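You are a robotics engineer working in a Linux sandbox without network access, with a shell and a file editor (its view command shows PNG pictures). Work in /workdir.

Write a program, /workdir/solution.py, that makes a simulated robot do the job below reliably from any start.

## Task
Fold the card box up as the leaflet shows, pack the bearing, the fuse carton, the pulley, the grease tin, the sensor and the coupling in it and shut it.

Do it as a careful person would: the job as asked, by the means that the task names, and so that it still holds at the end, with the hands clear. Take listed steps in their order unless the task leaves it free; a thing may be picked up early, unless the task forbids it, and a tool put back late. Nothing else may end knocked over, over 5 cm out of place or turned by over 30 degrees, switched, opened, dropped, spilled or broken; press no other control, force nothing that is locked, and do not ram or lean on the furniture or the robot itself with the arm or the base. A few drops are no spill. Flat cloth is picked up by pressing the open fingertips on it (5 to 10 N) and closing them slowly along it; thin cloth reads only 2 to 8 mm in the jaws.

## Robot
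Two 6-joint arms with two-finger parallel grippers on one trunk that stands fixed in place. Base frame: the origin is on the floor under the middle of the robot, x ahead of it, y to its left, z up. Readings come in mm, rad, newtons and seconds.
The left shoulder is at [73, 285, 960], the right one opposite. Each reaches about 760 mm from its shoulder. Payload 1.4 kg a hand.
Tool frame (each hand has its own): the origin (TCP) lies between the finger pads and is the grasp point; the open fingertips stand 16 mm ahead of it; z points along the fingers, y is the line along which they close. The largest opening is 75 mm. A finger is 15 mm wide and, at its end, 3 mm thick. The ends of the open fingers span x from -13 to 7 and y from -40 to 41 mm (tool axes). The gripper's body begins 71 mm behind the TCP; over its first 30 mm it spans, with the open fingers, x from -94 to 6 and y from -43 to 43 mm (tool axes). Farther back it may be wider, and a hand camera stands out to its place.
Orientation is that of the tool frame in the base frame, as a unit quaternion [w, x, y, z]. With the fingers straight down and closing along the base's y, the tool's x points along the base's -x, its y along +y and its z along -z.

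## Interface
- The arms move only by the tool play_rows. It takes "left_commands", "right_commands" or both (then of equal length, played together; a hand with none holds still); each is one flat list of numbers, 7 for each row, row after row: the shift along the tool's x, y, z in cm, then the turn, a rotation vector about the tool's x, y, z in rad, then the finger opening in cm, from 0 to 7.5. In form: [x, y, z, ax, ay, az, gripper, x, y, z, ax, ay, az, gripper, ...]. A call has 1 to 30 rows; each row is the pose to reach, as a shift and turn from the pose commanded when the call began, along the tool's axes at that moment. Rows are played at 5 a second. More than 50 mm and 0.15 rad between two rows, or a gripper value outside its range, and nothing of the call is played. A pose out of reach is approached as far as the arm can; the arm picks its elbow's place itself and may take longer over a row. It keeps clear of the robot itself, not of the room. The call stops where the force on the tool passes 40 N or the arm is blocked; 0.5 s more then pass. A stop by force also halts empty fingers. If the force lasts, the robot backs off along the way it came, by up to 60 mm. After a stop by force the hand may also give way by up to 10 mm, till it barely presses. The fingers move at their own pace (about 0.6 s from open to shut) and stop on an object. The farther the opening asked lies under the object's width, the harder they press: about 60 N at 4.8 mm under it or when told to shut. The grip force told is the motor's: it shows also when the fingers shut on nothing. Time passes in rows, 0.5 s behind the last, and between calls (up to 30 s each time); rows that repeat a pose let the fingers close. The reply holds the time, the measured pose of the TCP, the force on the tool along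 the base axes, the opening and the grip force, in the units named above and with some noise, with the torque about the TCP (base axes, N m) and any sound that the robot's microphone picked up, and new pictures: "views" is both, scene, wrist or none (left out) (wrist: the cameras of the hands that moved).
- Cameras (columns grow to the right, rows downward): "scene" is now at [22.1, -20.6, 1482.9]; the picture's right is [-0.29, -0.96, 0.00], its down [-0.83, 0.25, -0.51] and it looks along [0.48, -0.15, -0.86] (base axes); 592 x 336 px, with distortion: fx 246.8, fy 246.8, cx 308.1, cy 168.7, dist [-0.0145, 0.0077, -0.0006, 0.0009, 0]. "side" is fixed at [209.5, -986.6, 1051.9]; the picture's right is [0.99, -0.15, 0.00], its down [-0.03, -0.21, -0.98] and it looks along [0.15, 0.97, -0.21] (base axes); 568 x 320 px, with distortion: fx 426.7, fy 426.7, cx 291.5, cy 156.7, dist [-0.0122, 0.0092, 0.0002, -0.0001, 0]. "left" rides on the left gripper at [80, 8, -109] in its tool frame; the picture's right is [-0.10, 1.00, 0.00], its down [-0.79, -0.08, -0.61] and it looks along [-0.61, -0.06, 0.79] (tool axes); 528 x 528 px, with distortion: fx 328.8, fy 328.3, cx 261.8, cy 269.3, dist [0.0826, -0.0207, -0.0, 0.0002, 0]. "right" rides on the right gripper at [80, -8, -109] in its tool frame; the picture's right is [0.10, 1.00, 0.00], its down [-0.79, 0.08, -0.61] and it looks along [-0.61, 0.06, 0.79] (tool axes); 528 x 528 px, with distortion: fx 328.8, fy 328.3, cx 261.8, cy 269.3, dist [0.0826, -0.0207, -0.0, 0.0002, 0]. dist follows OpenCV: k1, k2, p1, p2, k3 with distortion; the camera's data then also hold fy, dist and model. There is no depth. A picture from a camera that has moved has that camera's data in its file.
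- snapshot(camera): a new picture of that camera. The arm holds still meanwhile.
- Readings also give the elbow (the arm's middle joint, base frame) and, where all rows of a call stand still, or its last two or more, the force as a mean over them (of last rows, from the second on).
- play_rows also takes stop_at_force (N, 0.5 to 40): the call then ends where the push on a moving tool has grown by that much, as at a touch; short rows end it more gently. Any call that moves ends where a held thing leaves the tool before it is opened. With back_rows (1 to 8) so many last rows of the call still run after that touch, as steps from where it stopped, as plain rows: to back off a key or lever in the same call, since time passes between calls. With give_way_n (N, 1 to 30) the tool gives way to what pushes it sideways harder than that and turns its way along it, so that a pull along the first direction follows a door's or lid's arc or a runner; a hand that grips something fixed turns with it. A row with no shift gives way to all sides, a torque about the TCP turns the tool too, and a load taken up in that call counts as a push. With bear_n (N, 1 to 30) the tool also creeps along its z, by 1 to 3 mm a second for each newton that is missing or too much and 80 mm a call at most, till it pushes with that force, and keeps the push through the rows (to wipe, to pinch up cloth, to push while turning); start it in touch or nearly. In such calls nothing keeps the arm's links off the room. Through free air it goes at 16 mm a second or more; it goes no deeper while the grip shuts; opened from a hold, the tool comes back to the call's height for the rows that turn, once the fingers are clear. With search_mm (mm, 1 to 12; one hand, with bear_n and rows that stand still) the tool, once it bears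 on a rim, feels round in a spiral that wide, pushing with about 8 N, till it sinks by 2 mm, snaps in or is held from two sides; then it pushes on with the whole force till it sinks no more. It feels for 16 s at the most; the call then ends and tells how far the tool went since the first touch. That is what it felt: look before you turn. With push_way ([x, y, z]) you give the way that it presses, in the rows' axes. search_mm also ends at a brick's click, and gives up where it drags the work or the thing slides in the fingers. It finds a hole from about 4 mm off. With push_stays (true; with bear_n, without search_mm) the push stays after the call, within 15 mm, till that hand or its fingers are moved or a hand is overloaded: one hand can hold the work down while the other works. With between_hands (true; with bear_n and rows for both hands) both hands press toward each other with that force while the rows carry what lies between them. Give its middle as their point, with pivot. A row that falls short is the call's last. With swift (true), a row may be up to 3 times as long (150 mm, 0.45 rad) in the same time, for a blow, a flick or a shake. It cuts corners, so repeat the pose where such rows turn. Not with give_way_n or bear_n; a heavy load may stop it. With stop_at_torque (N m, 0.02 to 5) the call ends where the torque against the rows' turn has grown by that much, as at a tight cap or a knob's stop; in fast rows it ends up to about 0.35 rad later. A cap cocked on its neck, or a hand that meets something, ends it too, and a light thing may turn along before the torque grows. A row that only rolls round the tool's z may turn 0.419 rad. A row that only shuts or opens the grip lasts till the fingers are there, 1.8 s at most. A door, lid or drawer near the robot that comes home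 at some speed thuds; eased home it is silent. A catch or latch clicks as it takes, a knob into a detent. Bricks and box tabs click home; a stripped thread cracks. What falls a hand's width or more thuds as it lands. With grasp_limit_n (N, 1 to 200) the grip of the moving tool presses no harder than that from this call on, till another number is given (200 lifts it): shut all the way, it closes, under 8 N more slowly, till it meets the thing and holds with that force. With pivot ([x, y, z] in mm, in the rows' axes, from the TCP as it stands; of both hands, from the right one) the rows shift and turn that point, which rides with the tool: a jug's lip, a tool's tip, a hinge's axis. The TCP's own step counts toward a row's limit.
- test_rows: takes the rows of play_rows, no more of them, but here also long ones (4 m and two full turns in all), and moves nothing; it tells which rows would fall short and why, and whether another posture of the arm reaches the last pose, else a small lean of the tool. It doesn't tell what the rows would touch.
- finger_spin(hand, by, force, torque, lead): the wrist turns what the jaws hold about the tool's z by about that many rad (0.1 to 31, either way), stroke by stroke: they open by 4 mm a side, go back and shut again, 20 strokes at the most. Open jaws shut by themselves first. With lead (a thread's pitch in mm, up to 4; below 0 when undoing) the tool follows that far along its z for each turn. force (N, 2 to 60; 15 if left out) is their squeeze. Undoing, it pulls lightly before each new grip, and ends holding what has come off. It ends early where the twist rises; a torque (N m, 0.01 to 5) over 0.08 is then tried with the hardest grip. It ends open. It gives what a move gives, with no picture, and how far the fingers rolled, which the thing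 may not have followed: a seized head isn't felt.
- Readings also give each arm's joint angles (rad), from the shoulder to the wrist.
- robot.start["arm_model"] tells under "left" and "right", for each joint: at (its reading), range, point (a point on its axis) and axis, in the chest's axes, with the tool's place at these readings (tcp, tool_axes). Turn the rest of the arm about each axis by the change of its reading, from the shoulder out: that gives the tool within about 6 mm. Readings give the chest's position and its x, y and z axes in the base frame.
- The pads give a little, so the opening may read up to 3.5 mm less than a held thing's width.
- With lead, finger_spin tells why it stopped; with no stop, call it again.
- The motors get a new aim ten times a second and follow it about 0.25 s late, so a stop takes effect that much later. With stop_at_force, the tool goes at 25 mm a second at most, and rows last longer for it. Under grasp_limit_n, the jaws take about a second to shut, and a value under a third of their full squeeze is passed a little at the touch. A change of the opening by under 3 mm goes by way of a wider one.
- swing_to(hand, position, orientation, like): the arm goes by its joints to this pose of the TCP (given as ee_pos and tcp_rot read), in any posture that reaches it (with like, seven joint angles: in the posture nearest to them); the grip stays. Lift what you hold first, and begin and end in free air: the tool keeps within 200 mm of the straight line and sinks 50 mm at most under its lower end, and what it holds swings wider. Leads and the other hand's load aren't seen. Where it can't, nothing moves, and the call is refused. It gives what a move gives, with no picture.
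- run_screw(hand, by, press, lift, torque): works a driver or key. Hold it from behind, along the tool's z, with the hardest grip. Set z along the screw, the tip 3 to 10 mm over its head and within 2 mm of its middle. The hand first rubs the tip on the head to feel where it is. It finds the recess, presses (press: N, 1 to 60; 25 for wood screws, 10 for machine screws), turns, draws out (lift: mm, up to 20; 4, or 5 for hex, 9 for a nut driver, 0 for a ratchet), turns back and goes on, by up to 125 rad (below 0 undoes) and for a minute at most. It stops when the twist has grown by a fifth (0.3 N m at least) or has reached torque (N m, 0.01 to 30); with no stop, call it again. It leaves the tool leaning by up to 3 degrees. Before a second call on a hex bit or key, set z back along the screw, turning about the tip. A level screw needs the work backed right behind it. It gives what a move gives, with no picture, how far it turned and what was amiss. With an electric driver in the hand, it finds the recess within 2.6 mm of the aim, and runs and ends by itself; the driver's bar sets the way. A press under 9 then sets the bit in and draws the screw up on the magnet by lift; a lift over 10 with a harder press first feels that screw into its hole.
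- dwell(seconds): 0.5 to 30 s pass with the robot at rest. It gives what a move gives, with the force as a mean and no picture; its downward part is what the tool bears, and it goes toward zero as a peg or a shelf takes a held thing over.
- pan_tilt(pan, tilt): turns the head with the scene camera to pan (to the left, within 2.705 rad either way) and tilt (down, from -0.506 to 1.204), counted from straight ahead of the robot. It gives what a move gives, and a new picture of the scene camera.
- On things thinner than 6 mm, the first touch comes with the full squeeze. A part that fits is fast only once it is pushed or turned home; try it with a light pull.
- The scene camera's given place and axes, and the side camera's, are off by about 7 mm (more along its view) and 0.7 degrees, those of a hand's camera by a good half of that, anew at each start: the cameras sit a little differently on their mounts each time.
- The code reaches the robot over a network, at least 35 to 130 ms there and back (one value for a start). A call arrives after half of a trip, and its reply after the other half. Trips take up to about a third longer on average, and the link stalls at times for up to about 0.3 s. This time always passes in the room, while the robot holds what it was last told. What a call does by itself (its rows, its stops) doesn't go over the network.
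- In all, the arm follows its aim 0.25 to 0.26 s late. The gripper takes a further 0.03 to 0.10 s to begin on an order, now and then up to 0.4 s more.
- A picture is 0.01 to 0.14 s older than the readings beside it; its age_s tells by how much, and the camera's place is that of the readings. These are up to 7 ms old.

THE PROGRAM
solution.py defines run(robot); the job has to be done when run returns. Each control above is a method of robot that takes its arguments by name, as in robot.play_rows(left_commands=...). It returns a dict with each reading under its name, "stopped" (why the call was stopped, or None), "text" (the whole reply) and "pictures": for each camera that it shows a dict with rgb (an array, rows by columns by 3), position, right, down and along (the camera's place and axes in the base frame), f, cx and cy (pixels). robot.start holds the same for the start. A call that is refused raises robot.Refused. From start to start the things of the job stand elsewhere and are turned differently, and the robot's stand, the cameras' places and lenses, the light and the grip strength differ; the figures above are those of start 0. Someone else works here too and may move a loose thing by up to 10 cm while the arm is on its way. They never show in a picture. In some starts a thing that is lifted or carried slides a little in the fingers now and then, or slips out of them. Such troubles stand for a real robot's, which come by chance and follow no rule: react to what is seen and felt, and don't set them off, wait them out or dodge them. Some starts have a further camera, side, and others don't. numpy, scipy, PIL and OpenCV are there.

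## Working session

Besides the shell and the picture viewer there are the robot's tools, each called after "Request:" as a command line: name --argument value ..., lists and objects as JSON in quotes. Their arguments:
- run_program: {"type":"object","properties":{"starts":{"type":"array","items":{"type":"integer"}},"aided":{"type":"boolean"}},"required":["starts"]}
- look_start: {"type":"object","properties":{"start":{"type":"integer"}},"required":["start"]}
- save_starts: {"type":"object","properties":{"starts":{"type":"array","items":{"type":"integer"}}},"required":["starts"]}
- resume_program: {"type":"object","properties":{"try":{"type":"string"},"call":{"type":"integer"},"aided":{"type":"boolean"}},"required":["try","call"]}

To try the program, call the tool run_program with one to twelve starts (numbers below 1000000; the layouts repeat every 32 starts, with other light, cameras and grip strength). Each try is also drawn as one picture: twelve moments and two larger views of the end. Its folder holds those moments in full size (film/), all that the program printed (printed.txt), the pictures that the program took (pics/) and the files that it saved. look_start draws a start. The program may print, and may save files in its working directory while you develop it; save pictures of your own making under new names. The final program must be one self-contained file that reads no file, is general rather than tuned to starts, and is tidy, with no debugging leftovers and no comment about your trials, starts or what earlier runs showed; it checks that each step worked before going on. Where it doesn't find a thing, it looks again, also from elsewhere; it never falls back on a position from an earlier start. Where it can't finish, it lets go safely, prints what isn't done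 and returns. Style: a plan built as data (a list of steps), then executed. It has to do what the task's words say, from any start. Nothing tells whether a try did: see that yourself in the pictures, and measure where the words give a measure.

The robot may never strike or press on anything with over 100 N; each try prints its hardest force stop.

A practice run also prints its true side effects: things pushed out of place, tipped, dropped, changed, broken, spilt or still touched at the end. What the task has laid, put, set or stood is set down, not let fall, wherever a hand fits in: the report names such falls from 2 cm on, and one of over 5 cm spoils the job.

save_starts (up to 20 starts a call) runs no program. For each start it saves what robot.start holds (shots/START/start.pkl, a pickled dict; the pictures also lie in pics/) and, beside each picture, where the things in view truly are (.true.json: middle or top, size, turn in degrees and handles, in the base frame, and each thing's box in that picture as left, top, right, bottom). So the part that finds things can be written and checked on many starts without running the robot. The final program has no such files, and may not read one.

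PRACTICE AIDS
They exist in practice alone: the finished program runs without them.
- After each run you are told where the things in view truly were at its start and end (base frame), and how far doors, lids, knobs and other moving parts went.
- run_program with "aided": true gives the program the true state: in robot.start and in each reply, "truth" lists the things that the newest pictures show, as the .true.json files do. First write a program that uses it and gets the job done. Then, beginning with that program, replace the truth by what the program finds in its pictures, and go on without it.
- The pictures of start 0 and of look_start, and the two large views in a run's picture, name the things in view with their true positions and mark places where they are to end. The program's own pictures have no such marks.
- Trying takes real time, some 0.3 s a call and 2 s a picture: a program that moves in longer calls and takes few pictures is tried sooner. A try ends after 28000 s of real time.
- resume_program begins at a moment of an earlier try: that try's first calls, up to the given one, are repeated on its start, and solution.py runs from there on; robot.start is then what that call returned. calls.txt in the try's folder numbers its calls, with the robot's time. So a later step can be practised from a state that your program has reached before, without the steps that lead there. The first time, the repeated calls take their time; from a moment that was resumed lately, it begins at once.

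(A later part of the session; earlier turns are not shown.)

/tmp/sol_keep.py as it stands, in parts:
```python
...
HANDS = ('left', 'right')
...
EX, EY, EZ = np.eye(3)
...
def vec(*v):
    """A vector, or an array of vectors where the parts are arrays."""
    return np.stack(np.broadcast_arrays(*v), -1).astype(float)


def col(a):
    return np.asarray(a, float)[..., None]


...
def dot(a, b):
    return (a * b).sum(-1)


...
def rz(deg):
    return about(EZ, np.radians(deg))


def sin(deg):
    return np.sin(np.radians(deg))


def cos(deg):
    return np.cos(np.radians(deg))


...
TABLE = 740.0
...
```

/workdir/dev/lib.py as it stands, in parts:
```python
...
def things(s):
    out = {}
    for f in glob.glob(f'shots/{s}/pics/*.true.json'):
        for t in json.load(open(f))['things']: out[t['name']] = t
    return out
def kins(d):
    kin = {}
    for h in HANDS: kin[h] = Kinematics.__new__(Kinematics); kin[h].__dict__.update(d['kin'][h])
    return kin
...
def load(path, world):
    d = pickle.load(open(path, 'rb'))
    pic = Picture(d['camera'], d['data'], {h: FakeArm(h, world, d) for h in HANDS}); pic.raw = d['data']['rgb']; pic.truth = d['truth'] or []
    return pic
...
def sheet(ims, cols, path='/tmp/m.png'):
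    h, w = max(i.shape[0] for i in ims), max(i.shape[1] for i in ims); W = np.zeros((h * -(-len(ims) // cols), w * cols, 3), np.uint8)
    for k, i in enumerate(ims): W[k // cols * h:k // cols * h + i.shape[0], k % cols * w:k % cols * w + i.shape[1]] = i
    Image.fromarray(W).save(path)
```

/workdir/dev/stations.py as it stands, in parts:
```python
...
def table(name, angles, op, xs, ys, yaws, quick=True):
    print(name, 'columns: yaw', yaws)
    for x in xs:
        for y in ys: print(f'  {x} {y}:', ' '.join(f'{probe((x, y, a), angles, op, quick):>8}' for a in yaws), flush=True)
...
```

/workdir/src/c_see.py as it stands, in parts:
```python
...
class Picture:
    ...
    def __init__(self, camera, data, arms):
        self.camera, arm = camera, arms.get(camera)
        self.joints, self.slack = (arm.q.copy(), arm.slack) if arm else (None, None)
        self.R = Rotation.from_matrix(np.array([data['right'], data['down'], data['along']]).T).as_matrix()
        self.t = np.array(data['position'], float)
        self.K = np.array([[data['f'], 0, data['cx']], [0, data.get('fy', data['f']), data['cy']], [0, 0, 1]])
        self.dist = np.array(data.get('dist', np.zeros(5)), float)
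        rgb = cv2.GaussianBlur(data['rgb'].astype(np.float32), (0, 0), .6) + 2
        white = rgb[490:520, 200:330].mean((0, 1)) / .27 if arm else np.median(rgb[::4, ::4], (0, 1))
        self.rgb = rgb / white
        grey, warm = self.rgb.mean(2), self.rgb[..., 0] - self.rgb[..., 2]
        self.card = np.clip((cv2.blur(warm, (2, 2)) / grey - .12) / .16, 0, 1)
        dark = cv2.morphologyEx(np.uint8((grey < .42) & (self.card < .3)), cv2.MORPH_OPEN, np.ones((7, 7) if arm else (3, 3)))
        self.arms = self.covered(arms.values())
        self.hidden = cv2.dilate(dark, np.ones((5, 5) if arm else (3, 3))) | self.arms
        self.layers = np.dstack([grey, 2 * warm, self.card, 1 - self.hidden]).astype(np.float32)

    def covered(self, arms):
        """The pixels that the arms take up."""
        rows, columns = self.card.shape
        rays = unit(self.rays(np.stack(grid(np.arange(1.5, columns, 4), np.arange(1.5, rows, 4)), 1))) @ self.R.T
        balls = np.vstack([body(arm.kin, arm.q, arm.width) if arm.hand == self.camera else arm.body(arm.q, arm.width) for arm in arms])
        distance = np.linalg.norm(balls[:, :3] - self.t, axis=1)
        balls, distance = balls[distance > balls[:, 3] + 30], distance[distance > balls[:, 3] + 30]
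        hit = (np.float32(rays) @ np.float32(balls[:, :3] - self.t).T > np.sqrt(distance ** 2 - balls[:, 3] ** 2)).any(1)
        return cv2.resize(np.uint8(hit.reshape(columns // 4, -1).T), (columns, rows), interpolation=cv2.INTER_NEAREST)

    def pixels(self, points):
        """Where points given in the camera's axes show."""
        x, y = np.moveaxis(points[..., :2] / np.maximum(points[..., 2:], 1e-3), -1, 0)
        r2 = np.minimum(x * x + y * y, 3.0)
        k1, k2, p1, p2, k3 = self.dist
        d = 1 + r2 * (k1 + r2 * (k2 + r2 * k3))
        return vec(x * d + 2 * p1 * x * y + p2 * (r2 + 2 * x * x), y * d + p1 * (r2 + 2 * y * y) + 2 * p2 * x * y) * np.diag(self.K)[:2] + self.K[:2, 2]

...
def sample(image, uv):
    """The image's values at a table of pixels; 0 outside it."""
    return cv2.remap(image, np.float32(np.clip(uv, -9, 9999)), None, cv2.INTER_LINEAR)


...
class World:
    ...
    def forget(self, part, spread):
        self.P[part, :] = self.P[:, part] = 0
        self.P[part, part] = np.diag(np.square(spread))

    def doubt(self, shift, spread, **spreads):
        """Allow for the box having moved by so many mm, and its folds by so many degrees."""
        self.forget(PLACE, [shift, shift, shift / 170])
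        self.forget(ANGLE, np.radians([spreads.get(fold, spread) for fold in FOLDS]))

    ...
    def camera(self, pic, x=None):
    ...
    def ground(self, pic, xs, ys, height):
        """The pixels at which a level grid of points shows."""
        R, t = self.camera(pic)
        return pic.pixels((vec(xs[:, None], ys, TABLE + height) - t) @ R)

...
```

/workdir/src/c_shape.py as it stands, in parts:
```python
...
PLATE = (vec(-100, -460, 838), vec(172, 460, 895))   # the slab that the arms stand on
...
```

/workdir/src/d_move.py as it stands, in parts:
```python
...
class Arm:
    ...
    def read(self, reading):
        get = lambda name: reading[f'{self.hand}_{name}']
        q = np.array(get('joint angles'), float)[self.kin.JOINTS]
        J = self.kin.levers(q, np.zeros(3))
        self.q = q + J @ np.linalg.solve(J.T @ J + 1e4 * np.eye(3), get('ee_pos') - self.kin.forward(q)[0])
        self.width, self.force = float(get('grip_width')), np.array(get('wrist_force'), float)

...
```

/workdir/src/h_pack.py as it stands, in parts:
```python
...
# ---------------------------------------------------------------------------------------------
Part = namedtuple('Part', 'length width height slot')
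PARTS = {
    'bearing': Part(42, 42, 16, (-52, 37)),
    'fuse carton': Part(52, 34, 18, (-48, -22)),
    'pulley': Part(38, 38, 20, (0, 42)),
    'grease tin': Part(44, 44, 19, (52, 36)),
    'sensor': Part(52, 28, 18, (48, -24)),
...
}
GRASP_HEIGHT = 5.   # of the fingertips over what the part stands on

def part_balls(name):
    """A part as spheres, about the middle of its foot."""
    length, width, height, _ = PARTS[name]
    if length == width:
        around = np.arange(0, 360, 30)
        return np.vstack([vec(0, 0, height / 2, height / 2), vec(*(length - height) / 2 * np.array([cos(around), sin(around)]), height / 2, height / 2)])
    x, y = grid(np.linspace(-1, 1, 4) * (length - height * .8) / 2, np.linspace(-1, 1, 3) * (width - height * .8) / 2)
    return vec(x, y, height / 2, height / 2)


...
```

View /tmp/m.png

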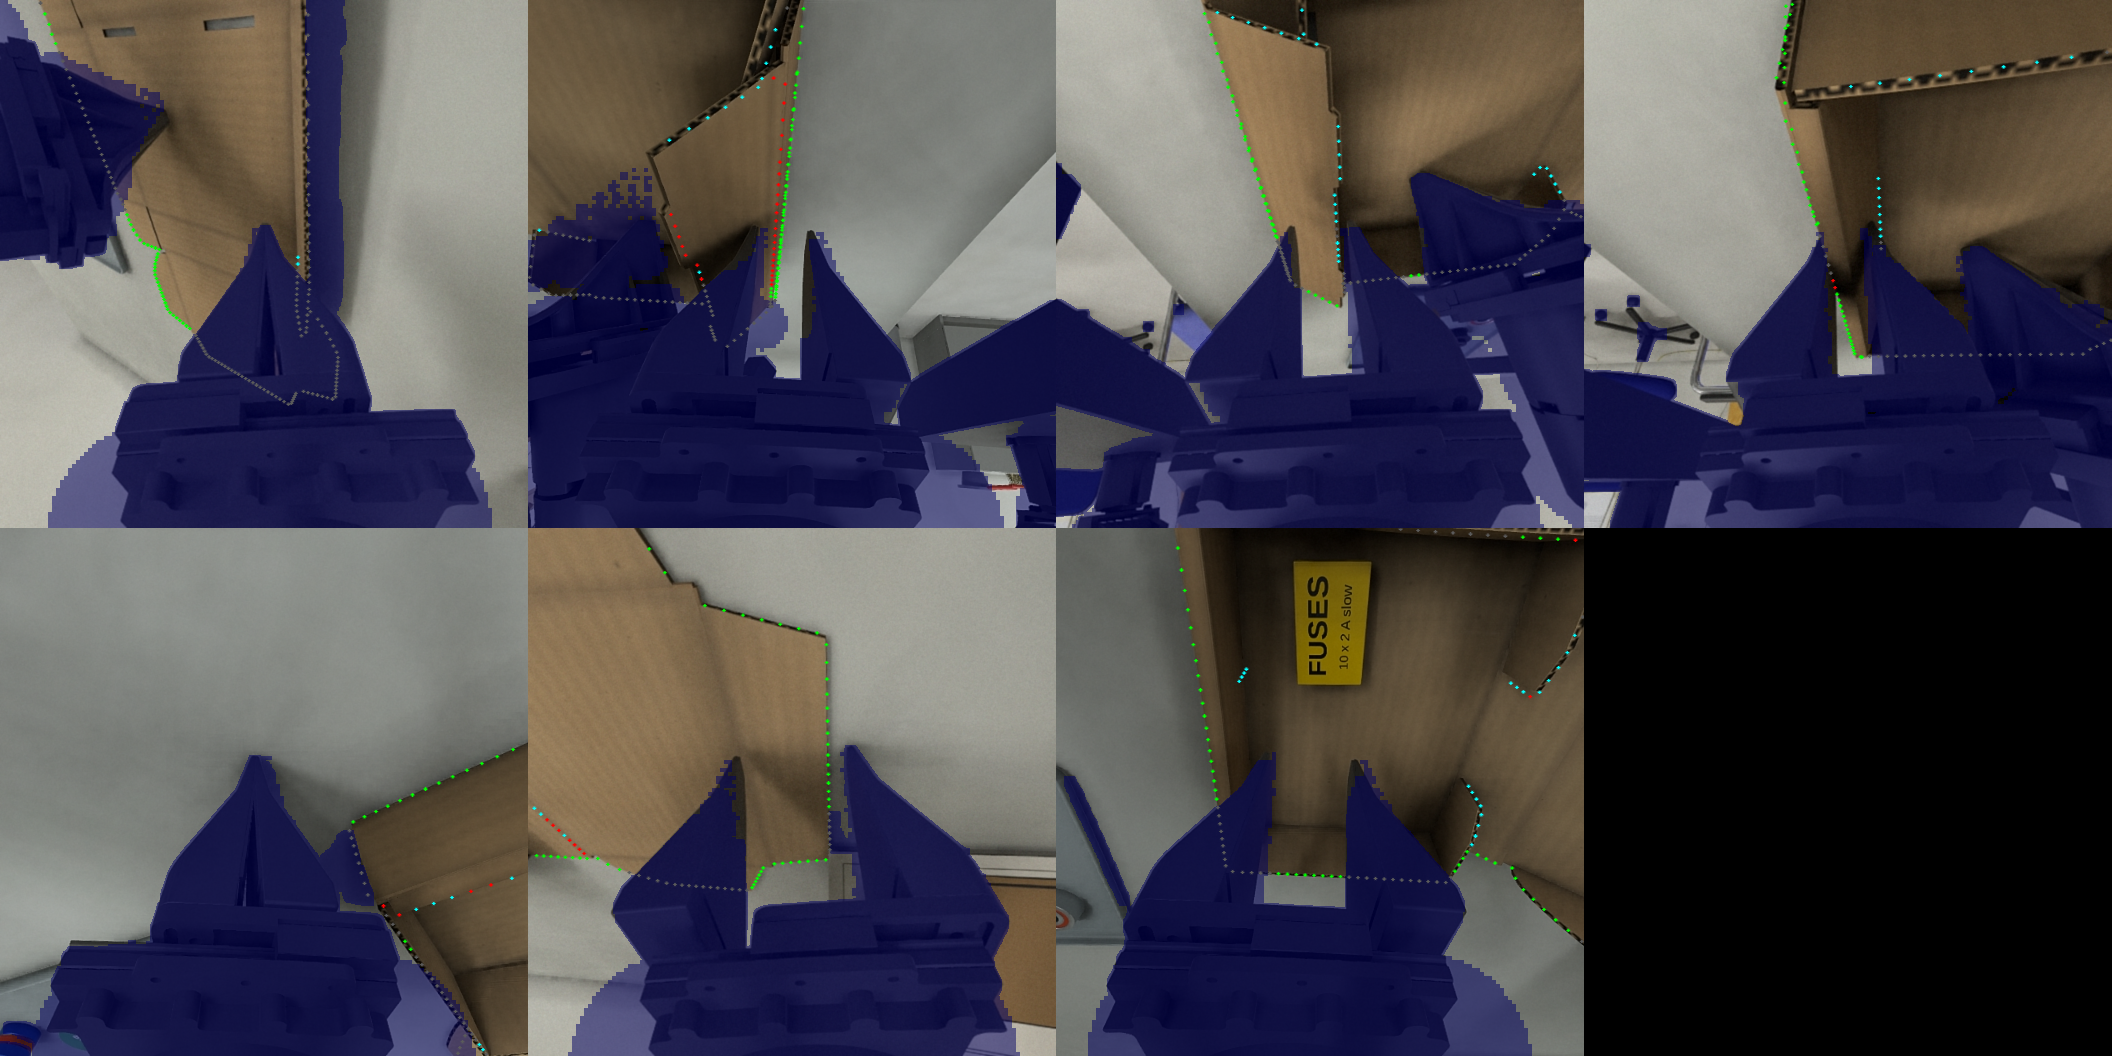

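View /tmp/m2.png

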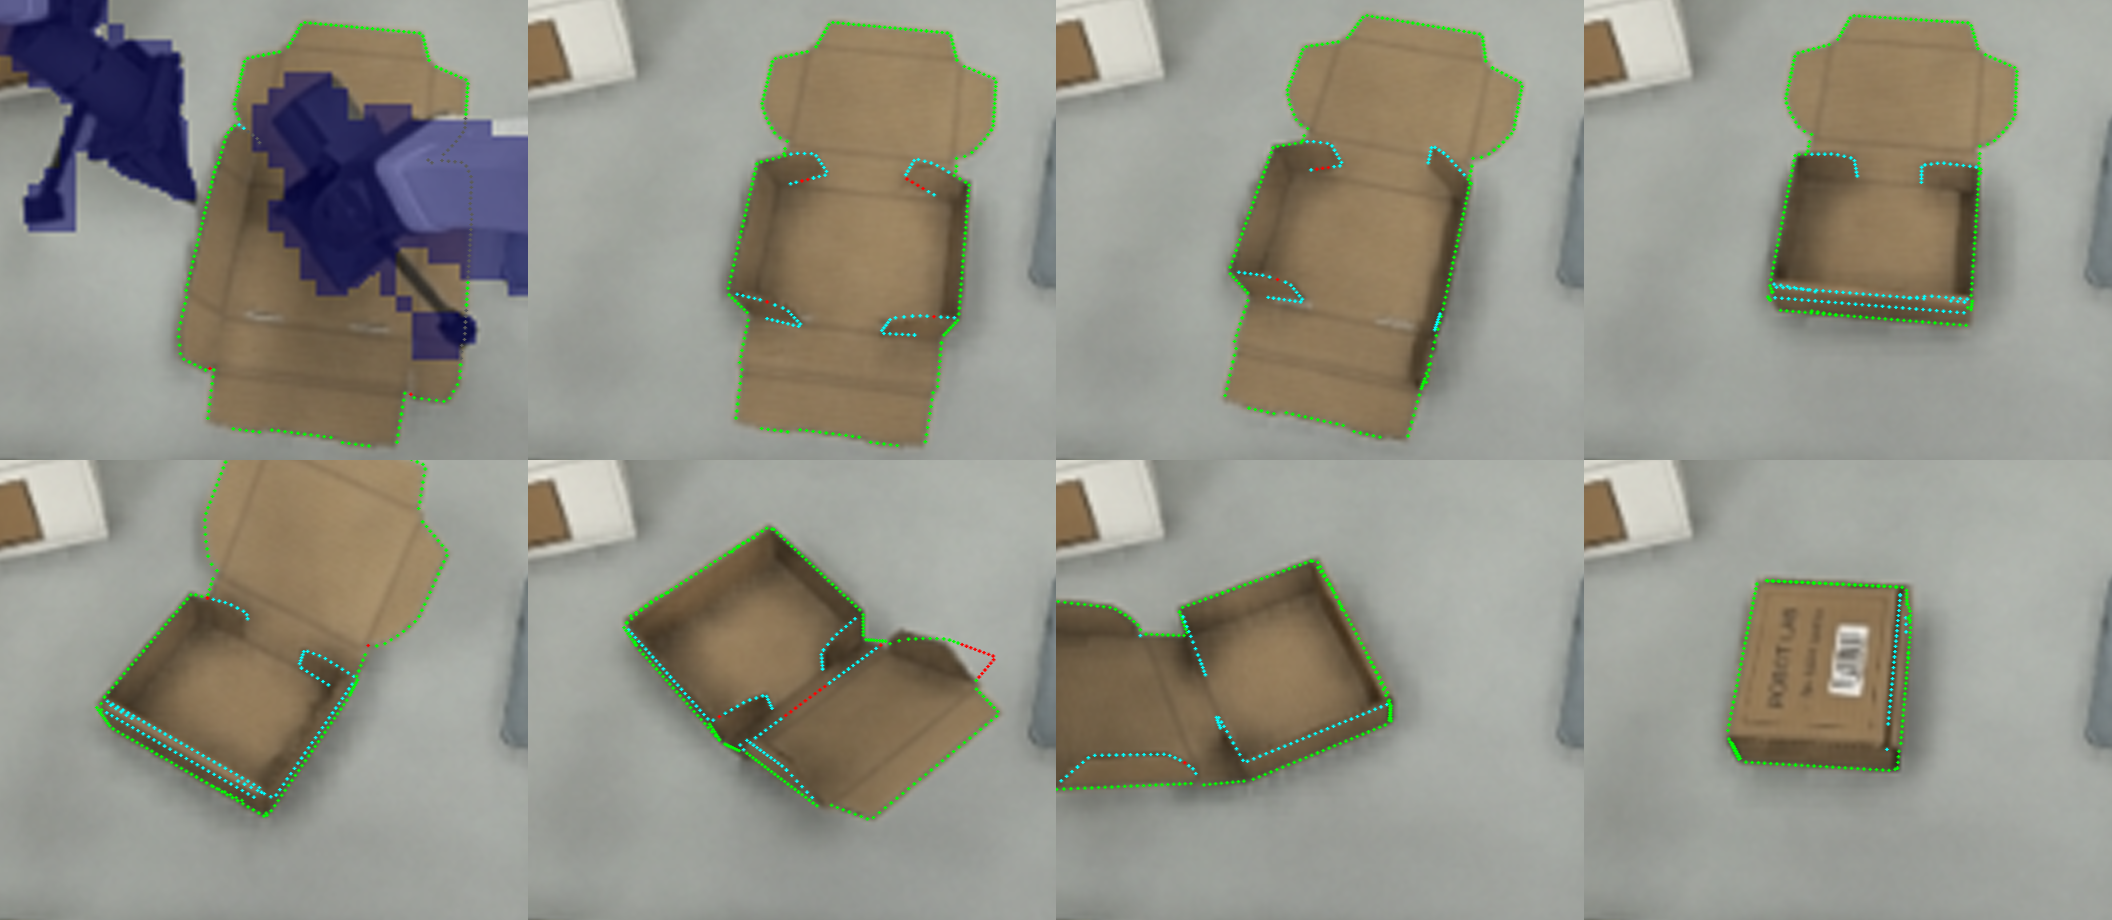

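```bash
cd /workdir; python3 - <<'EOF'
p='/workdir/src/c_see.py'; s=open(p).read()
old=s[s.index("        dark = cv2.morphologyEx"):s.index("        self.layers =")]
s=s.replace(old,"""        robot, dark = self.covered(arms.values()), np.uint8((grey < .42) & (self.card < .2))
        rim = cv2.morphologyEx(dark, cv2.MORPH_OPEN, np.ones((3, 3))) & cv2.dilate(robot, np.ones((25, 25) if arm else (9, 9)))
        self.hidden = robot | cv2.dilate(rim, np.ones((3, 3)))
""")
s=s.replace('"""The pixels that the arms take up."""','"""The pixels that the arms and their slab take up."""')
s=s.replace("""        return cv2.resize(np.uint8(hit""","""        depths = np.sort((np.array(PLATE)[:, None] - self.t) / (rays + 1e-9), 0)
        hit |= np.maximum(depths[0].max(1), 0) < depths[1].min(1)
        return cv2.resize(np.uint8(hit""")
open(p,'w').write(s)
EOF
cat > dev/t3.py <<'EOF'
exec(open('/workdir/dev/lib.py').read())
rows = []
for run in ('060_start30', '060_start3', '060_start9'):
    fs = sorted(glob.glob(f'runs/{run}/p*.pkl')); w = World(kins(pickle.load(open(fs[0], 'rb')))); w.x, w.P = pickle.load(open(f'/tmp/w_{run}.pkl', 'rb'))
    best = {}
    for f in [fs[0]] + [f for f in fs if 'right' in f]:
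        pic = load(f, w); R, t = w.camera(pic)
        for th in pic.truth:
            if th['name'] in PARTS:
                c = vec(*th['centre'][:2], th['foot_top_z'][1]); uv = pic.pixels((c - t) @ R)
                if (uv > 30).all() and (uv < np.array(pic.card.shape[::-1]) - 30).all() and not pic.hidden[int(uv[1]), int(uv[0])]:
                    d = np.linalg.norm(c - t); k = th['name'], pic.camera
                    if d < best.get(k, (1e9,))[0]:
                        g = w.ground(pic, c[0] + np.arange(-45, 45, .6), c[1] + np.arange(-45, 45, .6), c[2] - TABLE)
                        best[k] = d, np.uint8(np.clip(cv2.remap(np.float32(pic.rgb), np.float32(g), None, cv2.INTER_LINEAR) * 170, 0, 255))
    rows += [best.get((n, cam), (0, np.zeros((150, 150, 3), np.uint8)))[1] for cam in ('scene', 'right') for n in PARTS]
sheet(rows, 12)
EOF
python3 dev/t3.py
```

```text
(no output)
```

View /tmp/m.png

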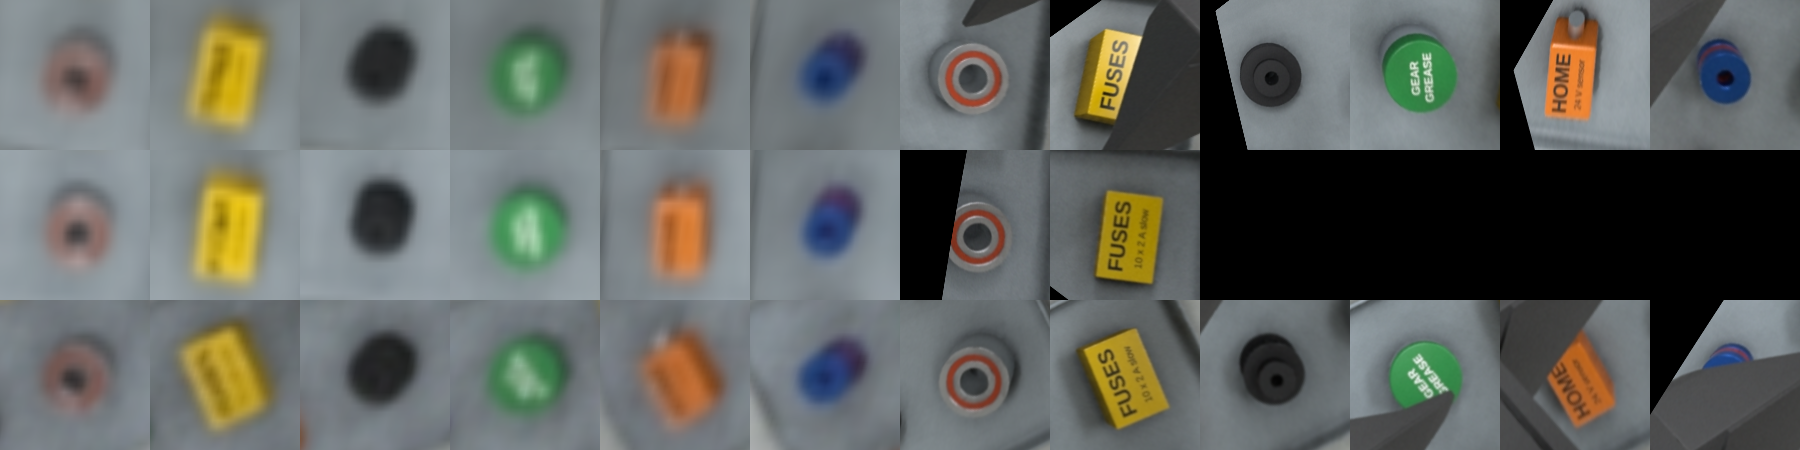

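```bash
cd /workdir; git init -q 2>/dev/null; mv src/c_see.py src/d_see.py; mv src/d_move.py src/f_move.py; mv src/e_cell.py src/g_cell.py; mv src/g_fold.py src/i_fold.py; mv src/h_pack.py src/j_pack.py
cat > src/e_things.py <<'EOF'


# ---------------------------------------------------------------------------------------------
# The parts, their tray and the leaflet. A part is found by matching a drawing of it: layers of
# length, width, lower and upper height and colour, which are round where length and width agree.
# ---------------------------------------------------------------------------------------------
STEEL, RED, YELLOW, BLACK = (.8, .8, .8), (.95, .4, .27), (1.05, .85, .14), (.22, .22, .23)
GREEN, ORANGE, BLUE = (.27, .75, .36), (1.2, .62, .25), (.16, .36, .72)
Part = namedtuple('Part', 'length width height slot layers')
PARTS = {
    'bearing': Part(42, 42, 16, (-52, 37), [(42, 42, 0, 16, STEEL), (33, 33, 16, 16, RED), (24.5, 24.5, 16, 16, STEEL)]),
    'fuse carton': Part(52, 34, 18, (-48, -22), [(52, 34, 0, 18, YELLOW)]),
    'pulley': Part(38, 38, 20, (0, 42), [(38, 38, 0, 13, BLACK), (22, 22, 13, 20, BLACK)]),
    'grease tin': Part(44, 44, 19, (52, 36), [(43, 43, 0, 13, STEEL), (44, 44, 13, 19, GREEN), (20, 20, 19, 19, (.65, .95, .7))]),
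    'sensor': Part(52, 28, 18, (48, -24), [(46, 28, 0, 18, ORANGE)]),
    'coupling': Part(30, 30, 22, (0, -20), [(30, 30, 0, 9, BLUE), (29, 29, 9, 13, (.45, .15, .2)), (30, 30, 13, 22, BLUE)]),
}
TRAY_SIZE, TRAY_FLOOR, TRAY_RIM = vec(210, 270), 4., 12.
Sighting = namedtuple('Sighting', 'score foot yaw')


def rim(length, width):
    """The outline of a disc or a rectangle about the origin, anticlockwise."""
    if length == width:
        return length / 2 * vec(cos(np.arange(0, 360, 15)), sin(np.arange(0, 360, 15)), 0)
    return np.array([[1, 1, 0], [-1, 1, 0], [-1, -1, 0], [1, -1, 0]]) * vec(length, width, 0) / 2


def paint(canvas, points, pitch, colour):
    """Fill the hull of some points, given about the middle of a canvas."""
    hull = cv2.convexHull(np.float32(points[:, 1::-1] / pitch + (len(canvas) - 1) / 2))
    return cv2.fillConvexPoly(canvas, np.int32(hull * 16), colour, shift=4)


def correlate(image, template):
    return cv2.matchTemplate(np.float32(image), np.float32(template), cv2.TM_CCORR)


def tints(rgb, darkness):
    """Colours without their brightness, and with a weight for darkness."""
    red, green, blue = np.moveaxis(rgb, -1, 0)
    grey = (red + green + blue) / 3
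    return vec((red - blue) / (grey + .15), .7 * (2 * green - red - blue) / (grey + .15), darkness * np.clip(2.2 - 4 * grey, 0, 1))


def find_part(world, pic, name, near, reach):
    """The best match for a part within reach of a place, on the level of that place."""
    part, pitch, eye = PARTS[name], 1.2 if pic.camera in HANDS else 2.5, world.camera(pic)[1] - near
    n, darkness = int(44 / pitch), .6 * (name == 'pulley')
    steps = np.arange(-int(reach / pitch) - n, int(reach / pitch) + n + 1) * pitch
    uv = world.ground(pic, near[0] + steps, near[1] + steps, near[2] - TABLE + part.height)
    rgb, shown = sample(np.float32(pic.rgb), uv), sample(np.float32(1 - pic.hidden), uv) > .99
    if shown.sum() < 50:
        return Sighting(0., near, 0.)
    ground = np.median(rgb[shown], 0)
    seen, best = (tints(rgb, darkness) - tints(ground, darkness)) * col(shown), Sighting(0., near, 0.)
    for yaw in [0.] if part.length == part.width else np.arange(0, 180, 4.):
        drawing, mask = np.float32(ground + np.zeros((6 * n + 3, 6 * n + 3, 3))), np.zeros((2 * n + 1, 2 * n + 1), np.uint8)
        for length, width, low, high, colour in part.layers:
            rays = np.vstack([rim(length, width) @ rz(yaw).T + z * EZ for z in (low, high)]) - eye
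            points = eye + rays * (part.height - eye[2]) / rays[:, 2:]
            paint(drawing, points, pitch / 3, colour)
            paint(mask, points, pitch, 1)
        drawing = cv2.GaussianBlur(drawing, (0, 0), 3.3 * np.linalg.norm(eye) / pic.K[0, 0] / pitch)[1::3, 1::3]
        mask = cv2.dilate(mask, cv2.getStructuringElement(cv2.MORPH_ELLIPSE, (2 * int(6 / pitch) + 1,) * 2))
        drawing = (tints(drawing, darkness) - tints(ground, darkness)) * col(mask)
        _, score, _, at = cv2.minMaxLoc((2 * correlate(seen, drawing) - correlate(dot(seen, seen), mask)) / np.square(drawing).sum())
        if score > best.score:
            best = Sighting(score, near + vec(steps[at[1] + n], steps[at[0] + n], 0), yaw)
    return best


def find_tray(world, pic, near):
    """The tray, by the step from its grey-blue to the lighter table."""
    steps, best = np.arange(-330, 331, 5.), Sighting(-np.inf, near, 0.)
    uv = world.ground(pic, near[0] + steps, near[1] + steps, TRAY_RIM / 2)
    rgb, shown = sample(np.float32(pic.rgb), uv) + .01, sample(np.float32(1 - pic.hidden), uv)
    blue = np.clip(12 * np.log(rgb[..., 2] / rgb[..., 0]), -.5, 1) + np.clip(4 * (np.median(rgb[shown > .5]) - rgb.mean(2)), 0, .7)
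    for yaw in np.arange(0, 180, 2.):
        inner, tray, outer = (paint(np.zeros((81, 81), np.float32), rim(*TRAY_SIZE + 2 * grown) @ rz(yaw).T, 5, 1) for grown in (-22, -2, 16))
        _, score, _, at = cv2.minMaxLoc(correlate((blue - .6) * shown, 2 * tray - inner - outer) / (tray - inner).sum())
        if score > best.score:
            best = Sighting(score, vec(near[0] + steps[at[1] + 40], near[1] + steps[at[0] + 40], TABLE), yaw)
    return best


def find_leaflet(world, pic, taken):
    """The outline of the ground that the leaflet's drawings cover in a picture, if any; some outlines are known to be no part of it."""
    steps = np.arange(-900, 901, 5.)
    drawn = np.uint8(sample(np.float32(pic.card * (1 - pic.hidden)), world.ground(pic, 600 + steps, 400 + steps, 0)) > .6)
    for outline in taken:
        drawn[cv2.dilate(paint(np.zeros_like(drawn), outline - [600, 400, 0], 5, 1), np.ones((13, 13))) > 0] = 0
    drawn = cv2.morphologyEx(drawn, cv2.MORPH_OPEN, np.ones((3, 3)))
    labels = cv2.connectedComponents(cv2.dilate(drawn, np.ones((25, 25))))[1] * drawn
    rows, columns = np.nonzero(drawn * (labels == np.bincount(labels.ravel(), drawn.ravel()).argmax()))
    return vec(600 + steps[rows], 400 + steps[columns], 0)


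def prism(points, grown, top):
    """Planes round the hull of some points on the table, and one above them."""
    normals = vec(cos(np.arange(0, 360, 7.5)), sin(np.arange(0, 360, 7.5)), 0)
    return np.vstack([np.c_[normals, (points @ normals.T).max(0) + grown], [0, 0, 1, top]])


def prism_gap(balls, planes):
    return ((balls[..., :3] @ planes[:, :3].T - planes[:, 3]).max(-1) - balls[..., 3]).min(-1)
EOF
python3 - <<'EOF'
p='/workdir/src/j_pack.py'; s=open(p).read()
s=s[:s.index("Part = namedtuple")]+s[s.index("GRASP_HEIGHT ="):]
s=s.replace("length, width, height, _ = PARTS[name]","length, width, height, *_ = PARTS[name]")
open(p,'w').write(s)
EOF
cat > dev/t4.py <<'EOF'
exec(open('/workdir/dev/lib.py').read())
for run in ('060_start30', '060_start3', '060_start9'):
    fs = sorted(glob.glob(f'runs/{run}/p*.pkl')); w = World(kins(pickle.load(open(fs[0], 'rb')))); w.x, w.P = pickle.load(open(f'/tmp/w_{run}.pkl', 'rb'))
    sc = load(fs[0], w); T = {t['name']: t for t in sc.truth}; t0 = time.time(); feet = []
    for n in PARTS:
        s = find_part(w, sc, n, vec(450, -250, 744), 350); s = find_part(w, sc, n, s.foot, 15); feet.append(s.foot)
        print(f'{n} {s.score:.2f}', s.foot[:2] - T[n]['centre'][:2], round((s.yaw - T[n]['yaw'] + 90) % 180 - 90), end=' | ')
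    s = find_tray(w, sc, np.median(feet, 0)); print('\ntray', s.score, s.foot[:2] - T['spares tray']['centre'][:2], (s.yaw - T['spares tray']['yaw'] + 90) % 180 - 90, time.time() - t0)
    for n in PARTS:
        out = []
        for f in [f for f in fs if 'right' in f][::2]:
            pic = load(f, w); s = find_part(w, pic, n, vec(*T[n]['centre'][:2], 744) + [5, -5, 0], 30)
            if s.score > .2: out.append(f'{s.score:.2f} {s.foot[:2] - T[n]["centre"][:2]} {round((s.yaw - T[n]["yaw"] + 90) % 180 - 90) if n in ("sensor", "fuse carton") else ""}')
        print('  ', n, *out[:7])
print([t for t in things(30).values() if 'leaf' in t['name']])
for s in range(32):
    T = things(s); L = [t for n, t in T.items() if 'leaf' in n]; b = T.get('card box'); tr = T.get('spares tray')
    print(s, 'box', b and (b['centre'][:2], b['yaw']), 'tray', tr and (tr['centre'][:2], tr['yaw']), 'leaf', [(t['centre'], t['yaw'], t.get('tilt')) for t in L])
EOF
python3 dev/t4.py | sed 's/\.0\b//g'
```

```text
bearing 0.93 [2.5 1. ] 3 | fuse carton 0.97 [ 4. -1.] 0 | pulley 0.98 [1. 0.] 8 | grease tin 0.88 [0.  0.5] -4 | sensor 0.86 [ 8.5 -1. ] -7 | coupling 0.91 [ 3.5 -3. ] 8 | 
tray 1.1216840744018555 [3.8 0.2] 0 1.8109362125396729
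   bearing 0.87 [ 1.4 -2.6]  0.94 [ 1.4 -0.2]  0.78 [ 1.4 -1.4]  0.97 [ 0.2 -2.6]  0.80 [-17.8 -11. ]  0.24 [ 0.2 -2.6]  0.56 [ 3.8 -1.4] 
   fuse carton 0.87 [ 2.6 -1.4] 0 0.61 [3.8 1. ] 0 0.94 [ 1.4 -0.2] 0 0.96 [ 1.4 -2.6] 0 0.89 [-13.   -8.6] 0 0.85 [2.6 2.2] 0 0.44 [ 2.6 -0.2] 4
   pulley 0.97 [ 1.4 -2.6]  0.95 [ 1.4 -0.2]  0.98 [ 1.4 -2.6]  0.97 [ 3.8 -0.2]  0.65 [ 2.6 -3.8] 
   grease tin 0.91 [ 0.2 -2.6]  0.73 [1.4 1. ]  0.91 [ 0.2 -2.6]  0.61 [-13.   -6.2]  0.92 [2.6 1. ]  0.91 [ 2.6 -1.4]  0.59 [ 0.2 -1.4] 
   sensor 0.87 [ 5.  -2.6] 1 0.90 [ 5.  -2.6] -3 0.67 [6.2 1. ] 9 0.87 [ 6.2 -2.6] -3
   coupling 0.40 [ 3.8 -0.2]  0.86 [ 1.4 -2.6]  0.69 [3.8 1. ]  0.51 [ 1.4 -0.2]  0.72 [ 2.6 -1.4] 
bearing 0.88 [4.5 2.5] -2 | fuse carton 0.98 [7.  2.5] -1 | pulley 0.96 [3.5 2.5] 3 | grease tin 0.90 [3.5 1.5] -9 | sensor 0.88 [10.  0.] -4 | coupling 0.87 [ 6. -1.] 3 | Traceback (most recent call last):
  File "/workdir/dev/t4.py", line 8, in <module>
    s = find_tray(w, sc, np.median(feet, 0)); print('\ntray', s.score, s.foot[:2] - T['spares tray']['centre'][:2], (s.yaw - T['spares tray']['yaw'] + 90) % 180 - 90, time.time() - t0)
                                                                                    ~^^^^^^^^^^^^^^^
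KeyError: 'spares tray'
```

```bash
cd /workdir; cat > dev/t5.py <<'EOF'
exec(open('/workdir/dev/lib.py').read())
for run in ('060_start30', '060_start3', '060_start9'):
    fs = sorted(glob.glob(f'runs/{run}/p*.pkl')); w = World(kins(pickle.load(open(fs[0], 'rb')))); x, P = pickle.load(open(f'/tmp/w_{run}.pkl', 'rb'))
    for h in HANDS:
      out = []
      for f in [f for f in fs if h in f]:
        w.x, w.P = x.copy(), P.copy(); w.forget(RIG, [1e-6] * 40); p0 = w.pose; w.doubt(8, .3); pic = load(f, w); n, s = w.fit(pic); d = w.pose - p0; out.append(d)
        if np.hypot(*d[:2]) > 4.5 or s < .85: print(' ', f, n, f'{s:.2f}', d, 'age', pic.truth and pickle.load(open(f, 'rb'))['data'].get('age_s'), pic.joints * 57.3, pic.slack)
      print(run, h, np.median(out, 0), np.median(np.abs(out - np.median(out, 0)), 0) * 1.5)
for s in range(32):
    T = things(s); L = [t for n, t in T.items() if 'leaf' in n]; b = T.get('card box'); tr = [t for n, t in T.items() if 'tray' in n]
    print(s, b and (*b['centre'][:2], b['yaw']), 'tray', tr and (*tr[0]['centre'][:2], tr[0]['yaw']), 'leaf', *[(*t['centre'], t['yaw']) for t in L])
print(L)
EOF
python3 dev/t5.py | sed 's/\.0\b//g'
```

```text
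  runs/060_start30/p006_left.pkl 85 0.76 [-0.8  0.1 -0. ] age 0.046 [ 46.6   9.6 123.1  55.5 114.9 -18. ] [ 0.9  1.   0.1 -0.8  1.  -0.9]
  runs/060_start30/p089_left.pkl 124 0.85 [-1.   0.2  0.1] age 0.045 [ 40.   -3.5 127.2  24.2  71.   65.3] [-0.9 -1.   1.  -0.9 -1.   1. ]
060_start30 left [ 0.1 -0.2 -0. ] [0.7 0.6 0.1]
  runs/060_start30/p146_right.pkl 89 0.98 [ 5.4  4.5 -0.1] age 0.036 [33.  61.1 41.1 59.1 74.1 13.4] [-0.9  1.  -1.   1.  -1.   1. ]
  runs/060_start30/p148_right.pkl 180 0.73 [-13.9  -1.8  -1. ] age 0.024 [ 11.5   8.6 109.3  36.8  74.8 -78.8] [-0.4 -1.   1.  -1.   1.  -1. ]
  runs/060_start30/p166_right.pkl 108 0.84 [-1.  -0.3 -0.1] age 0.036 [ 60.8  14.6 116.9  36.5 106.9 -37.6] [ 0.7 -1.   1.   1.   1.   0.7]
  runs/060_start30/p196_right.pkl 61 0.80 [ 0.5 -1.3 -0.1] age 0.027 [ 52.9  28.9 130.    9.  146.1 -43.5] [ 0.8 -1.   0.3 -1.   1.  -1. ]
060_start30 right [ 0.3 -0.1 -0. ] [1.4 1.3 0.2]
060_start3 left [ 0.  -0.2  0. ] [1.  0.6 0.1]
060_start3 right [-0.3  0.5  0. ] [0.8 0.9 0.1]
060_start9 left [-0.1 -0.1  0. ] [0.7 0.7 0.1]
060_start9 right [-0.2  0.1 -0. ] [0.8 0.7 0.1]
0 (368, 74, -23) tray [] leaf
1 (307, 73, -76) tray (403, -271, 83) leaf
2 (349, 152, -64) tray (398, -188, -92) leaf
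3 (377, 257, -95) tray (539, -157, 177) leaf
4 (292, 209, -93) tray [] leaf
5 (449, 126, -83) tray [] leaf
6 (456, 82, -58) tray (490, -263, -130) leaf
7 (281, 185, -93) tray (491, -206, -170) leaf
8 (371, 305, -108) tray [] leaf
9 (392, 70, -114) tray (409, -335, -153) leaf
10 (406, 299, -120) tray [] leaf
11 (377, 146, -114) tray (425, -181, -106) leaf
12 (390, 109, -87) tray [] leaf
13 (387, 190, -108) tray [] leaf
14 (403, 52, -73) tray [] leaf
15 (307, 58, -91) tray (354, -215, -102) leaf
16 (341, 71, -79) tray [] leaf
17 (461, 240, -78) tray [] leaf
18 (415, 20, 25) tray (389, -367, -124) leaf
19 (334, 281, -94) tray (413, -112, 113) leaf
20 (413, 164, -97) tray [] leaf
21 (318, 272, 41) tray (426, -182, 40) leaf
22 (414, 91, -117) tray [] leaf
23 (336, -28, -91) tray [] leaf
24 (433, 96, -75) tray (529, -245, -1) leaf
25 (427, 244, -104) tray (416, -120, 31) leaf
26 (399, 119, -96) tray [] leaf
27 (395, 205, -90) tray (364, -199, 40) leaf
28 (348, 103, 36) tray [] leaf
29 (396, 257, -90) tray [] leaf
30 (422, 59, -92) tray (495, -259, 172) leaf
31 (316, 230, -113) tray (409, -144, -51) leaf
[]
```

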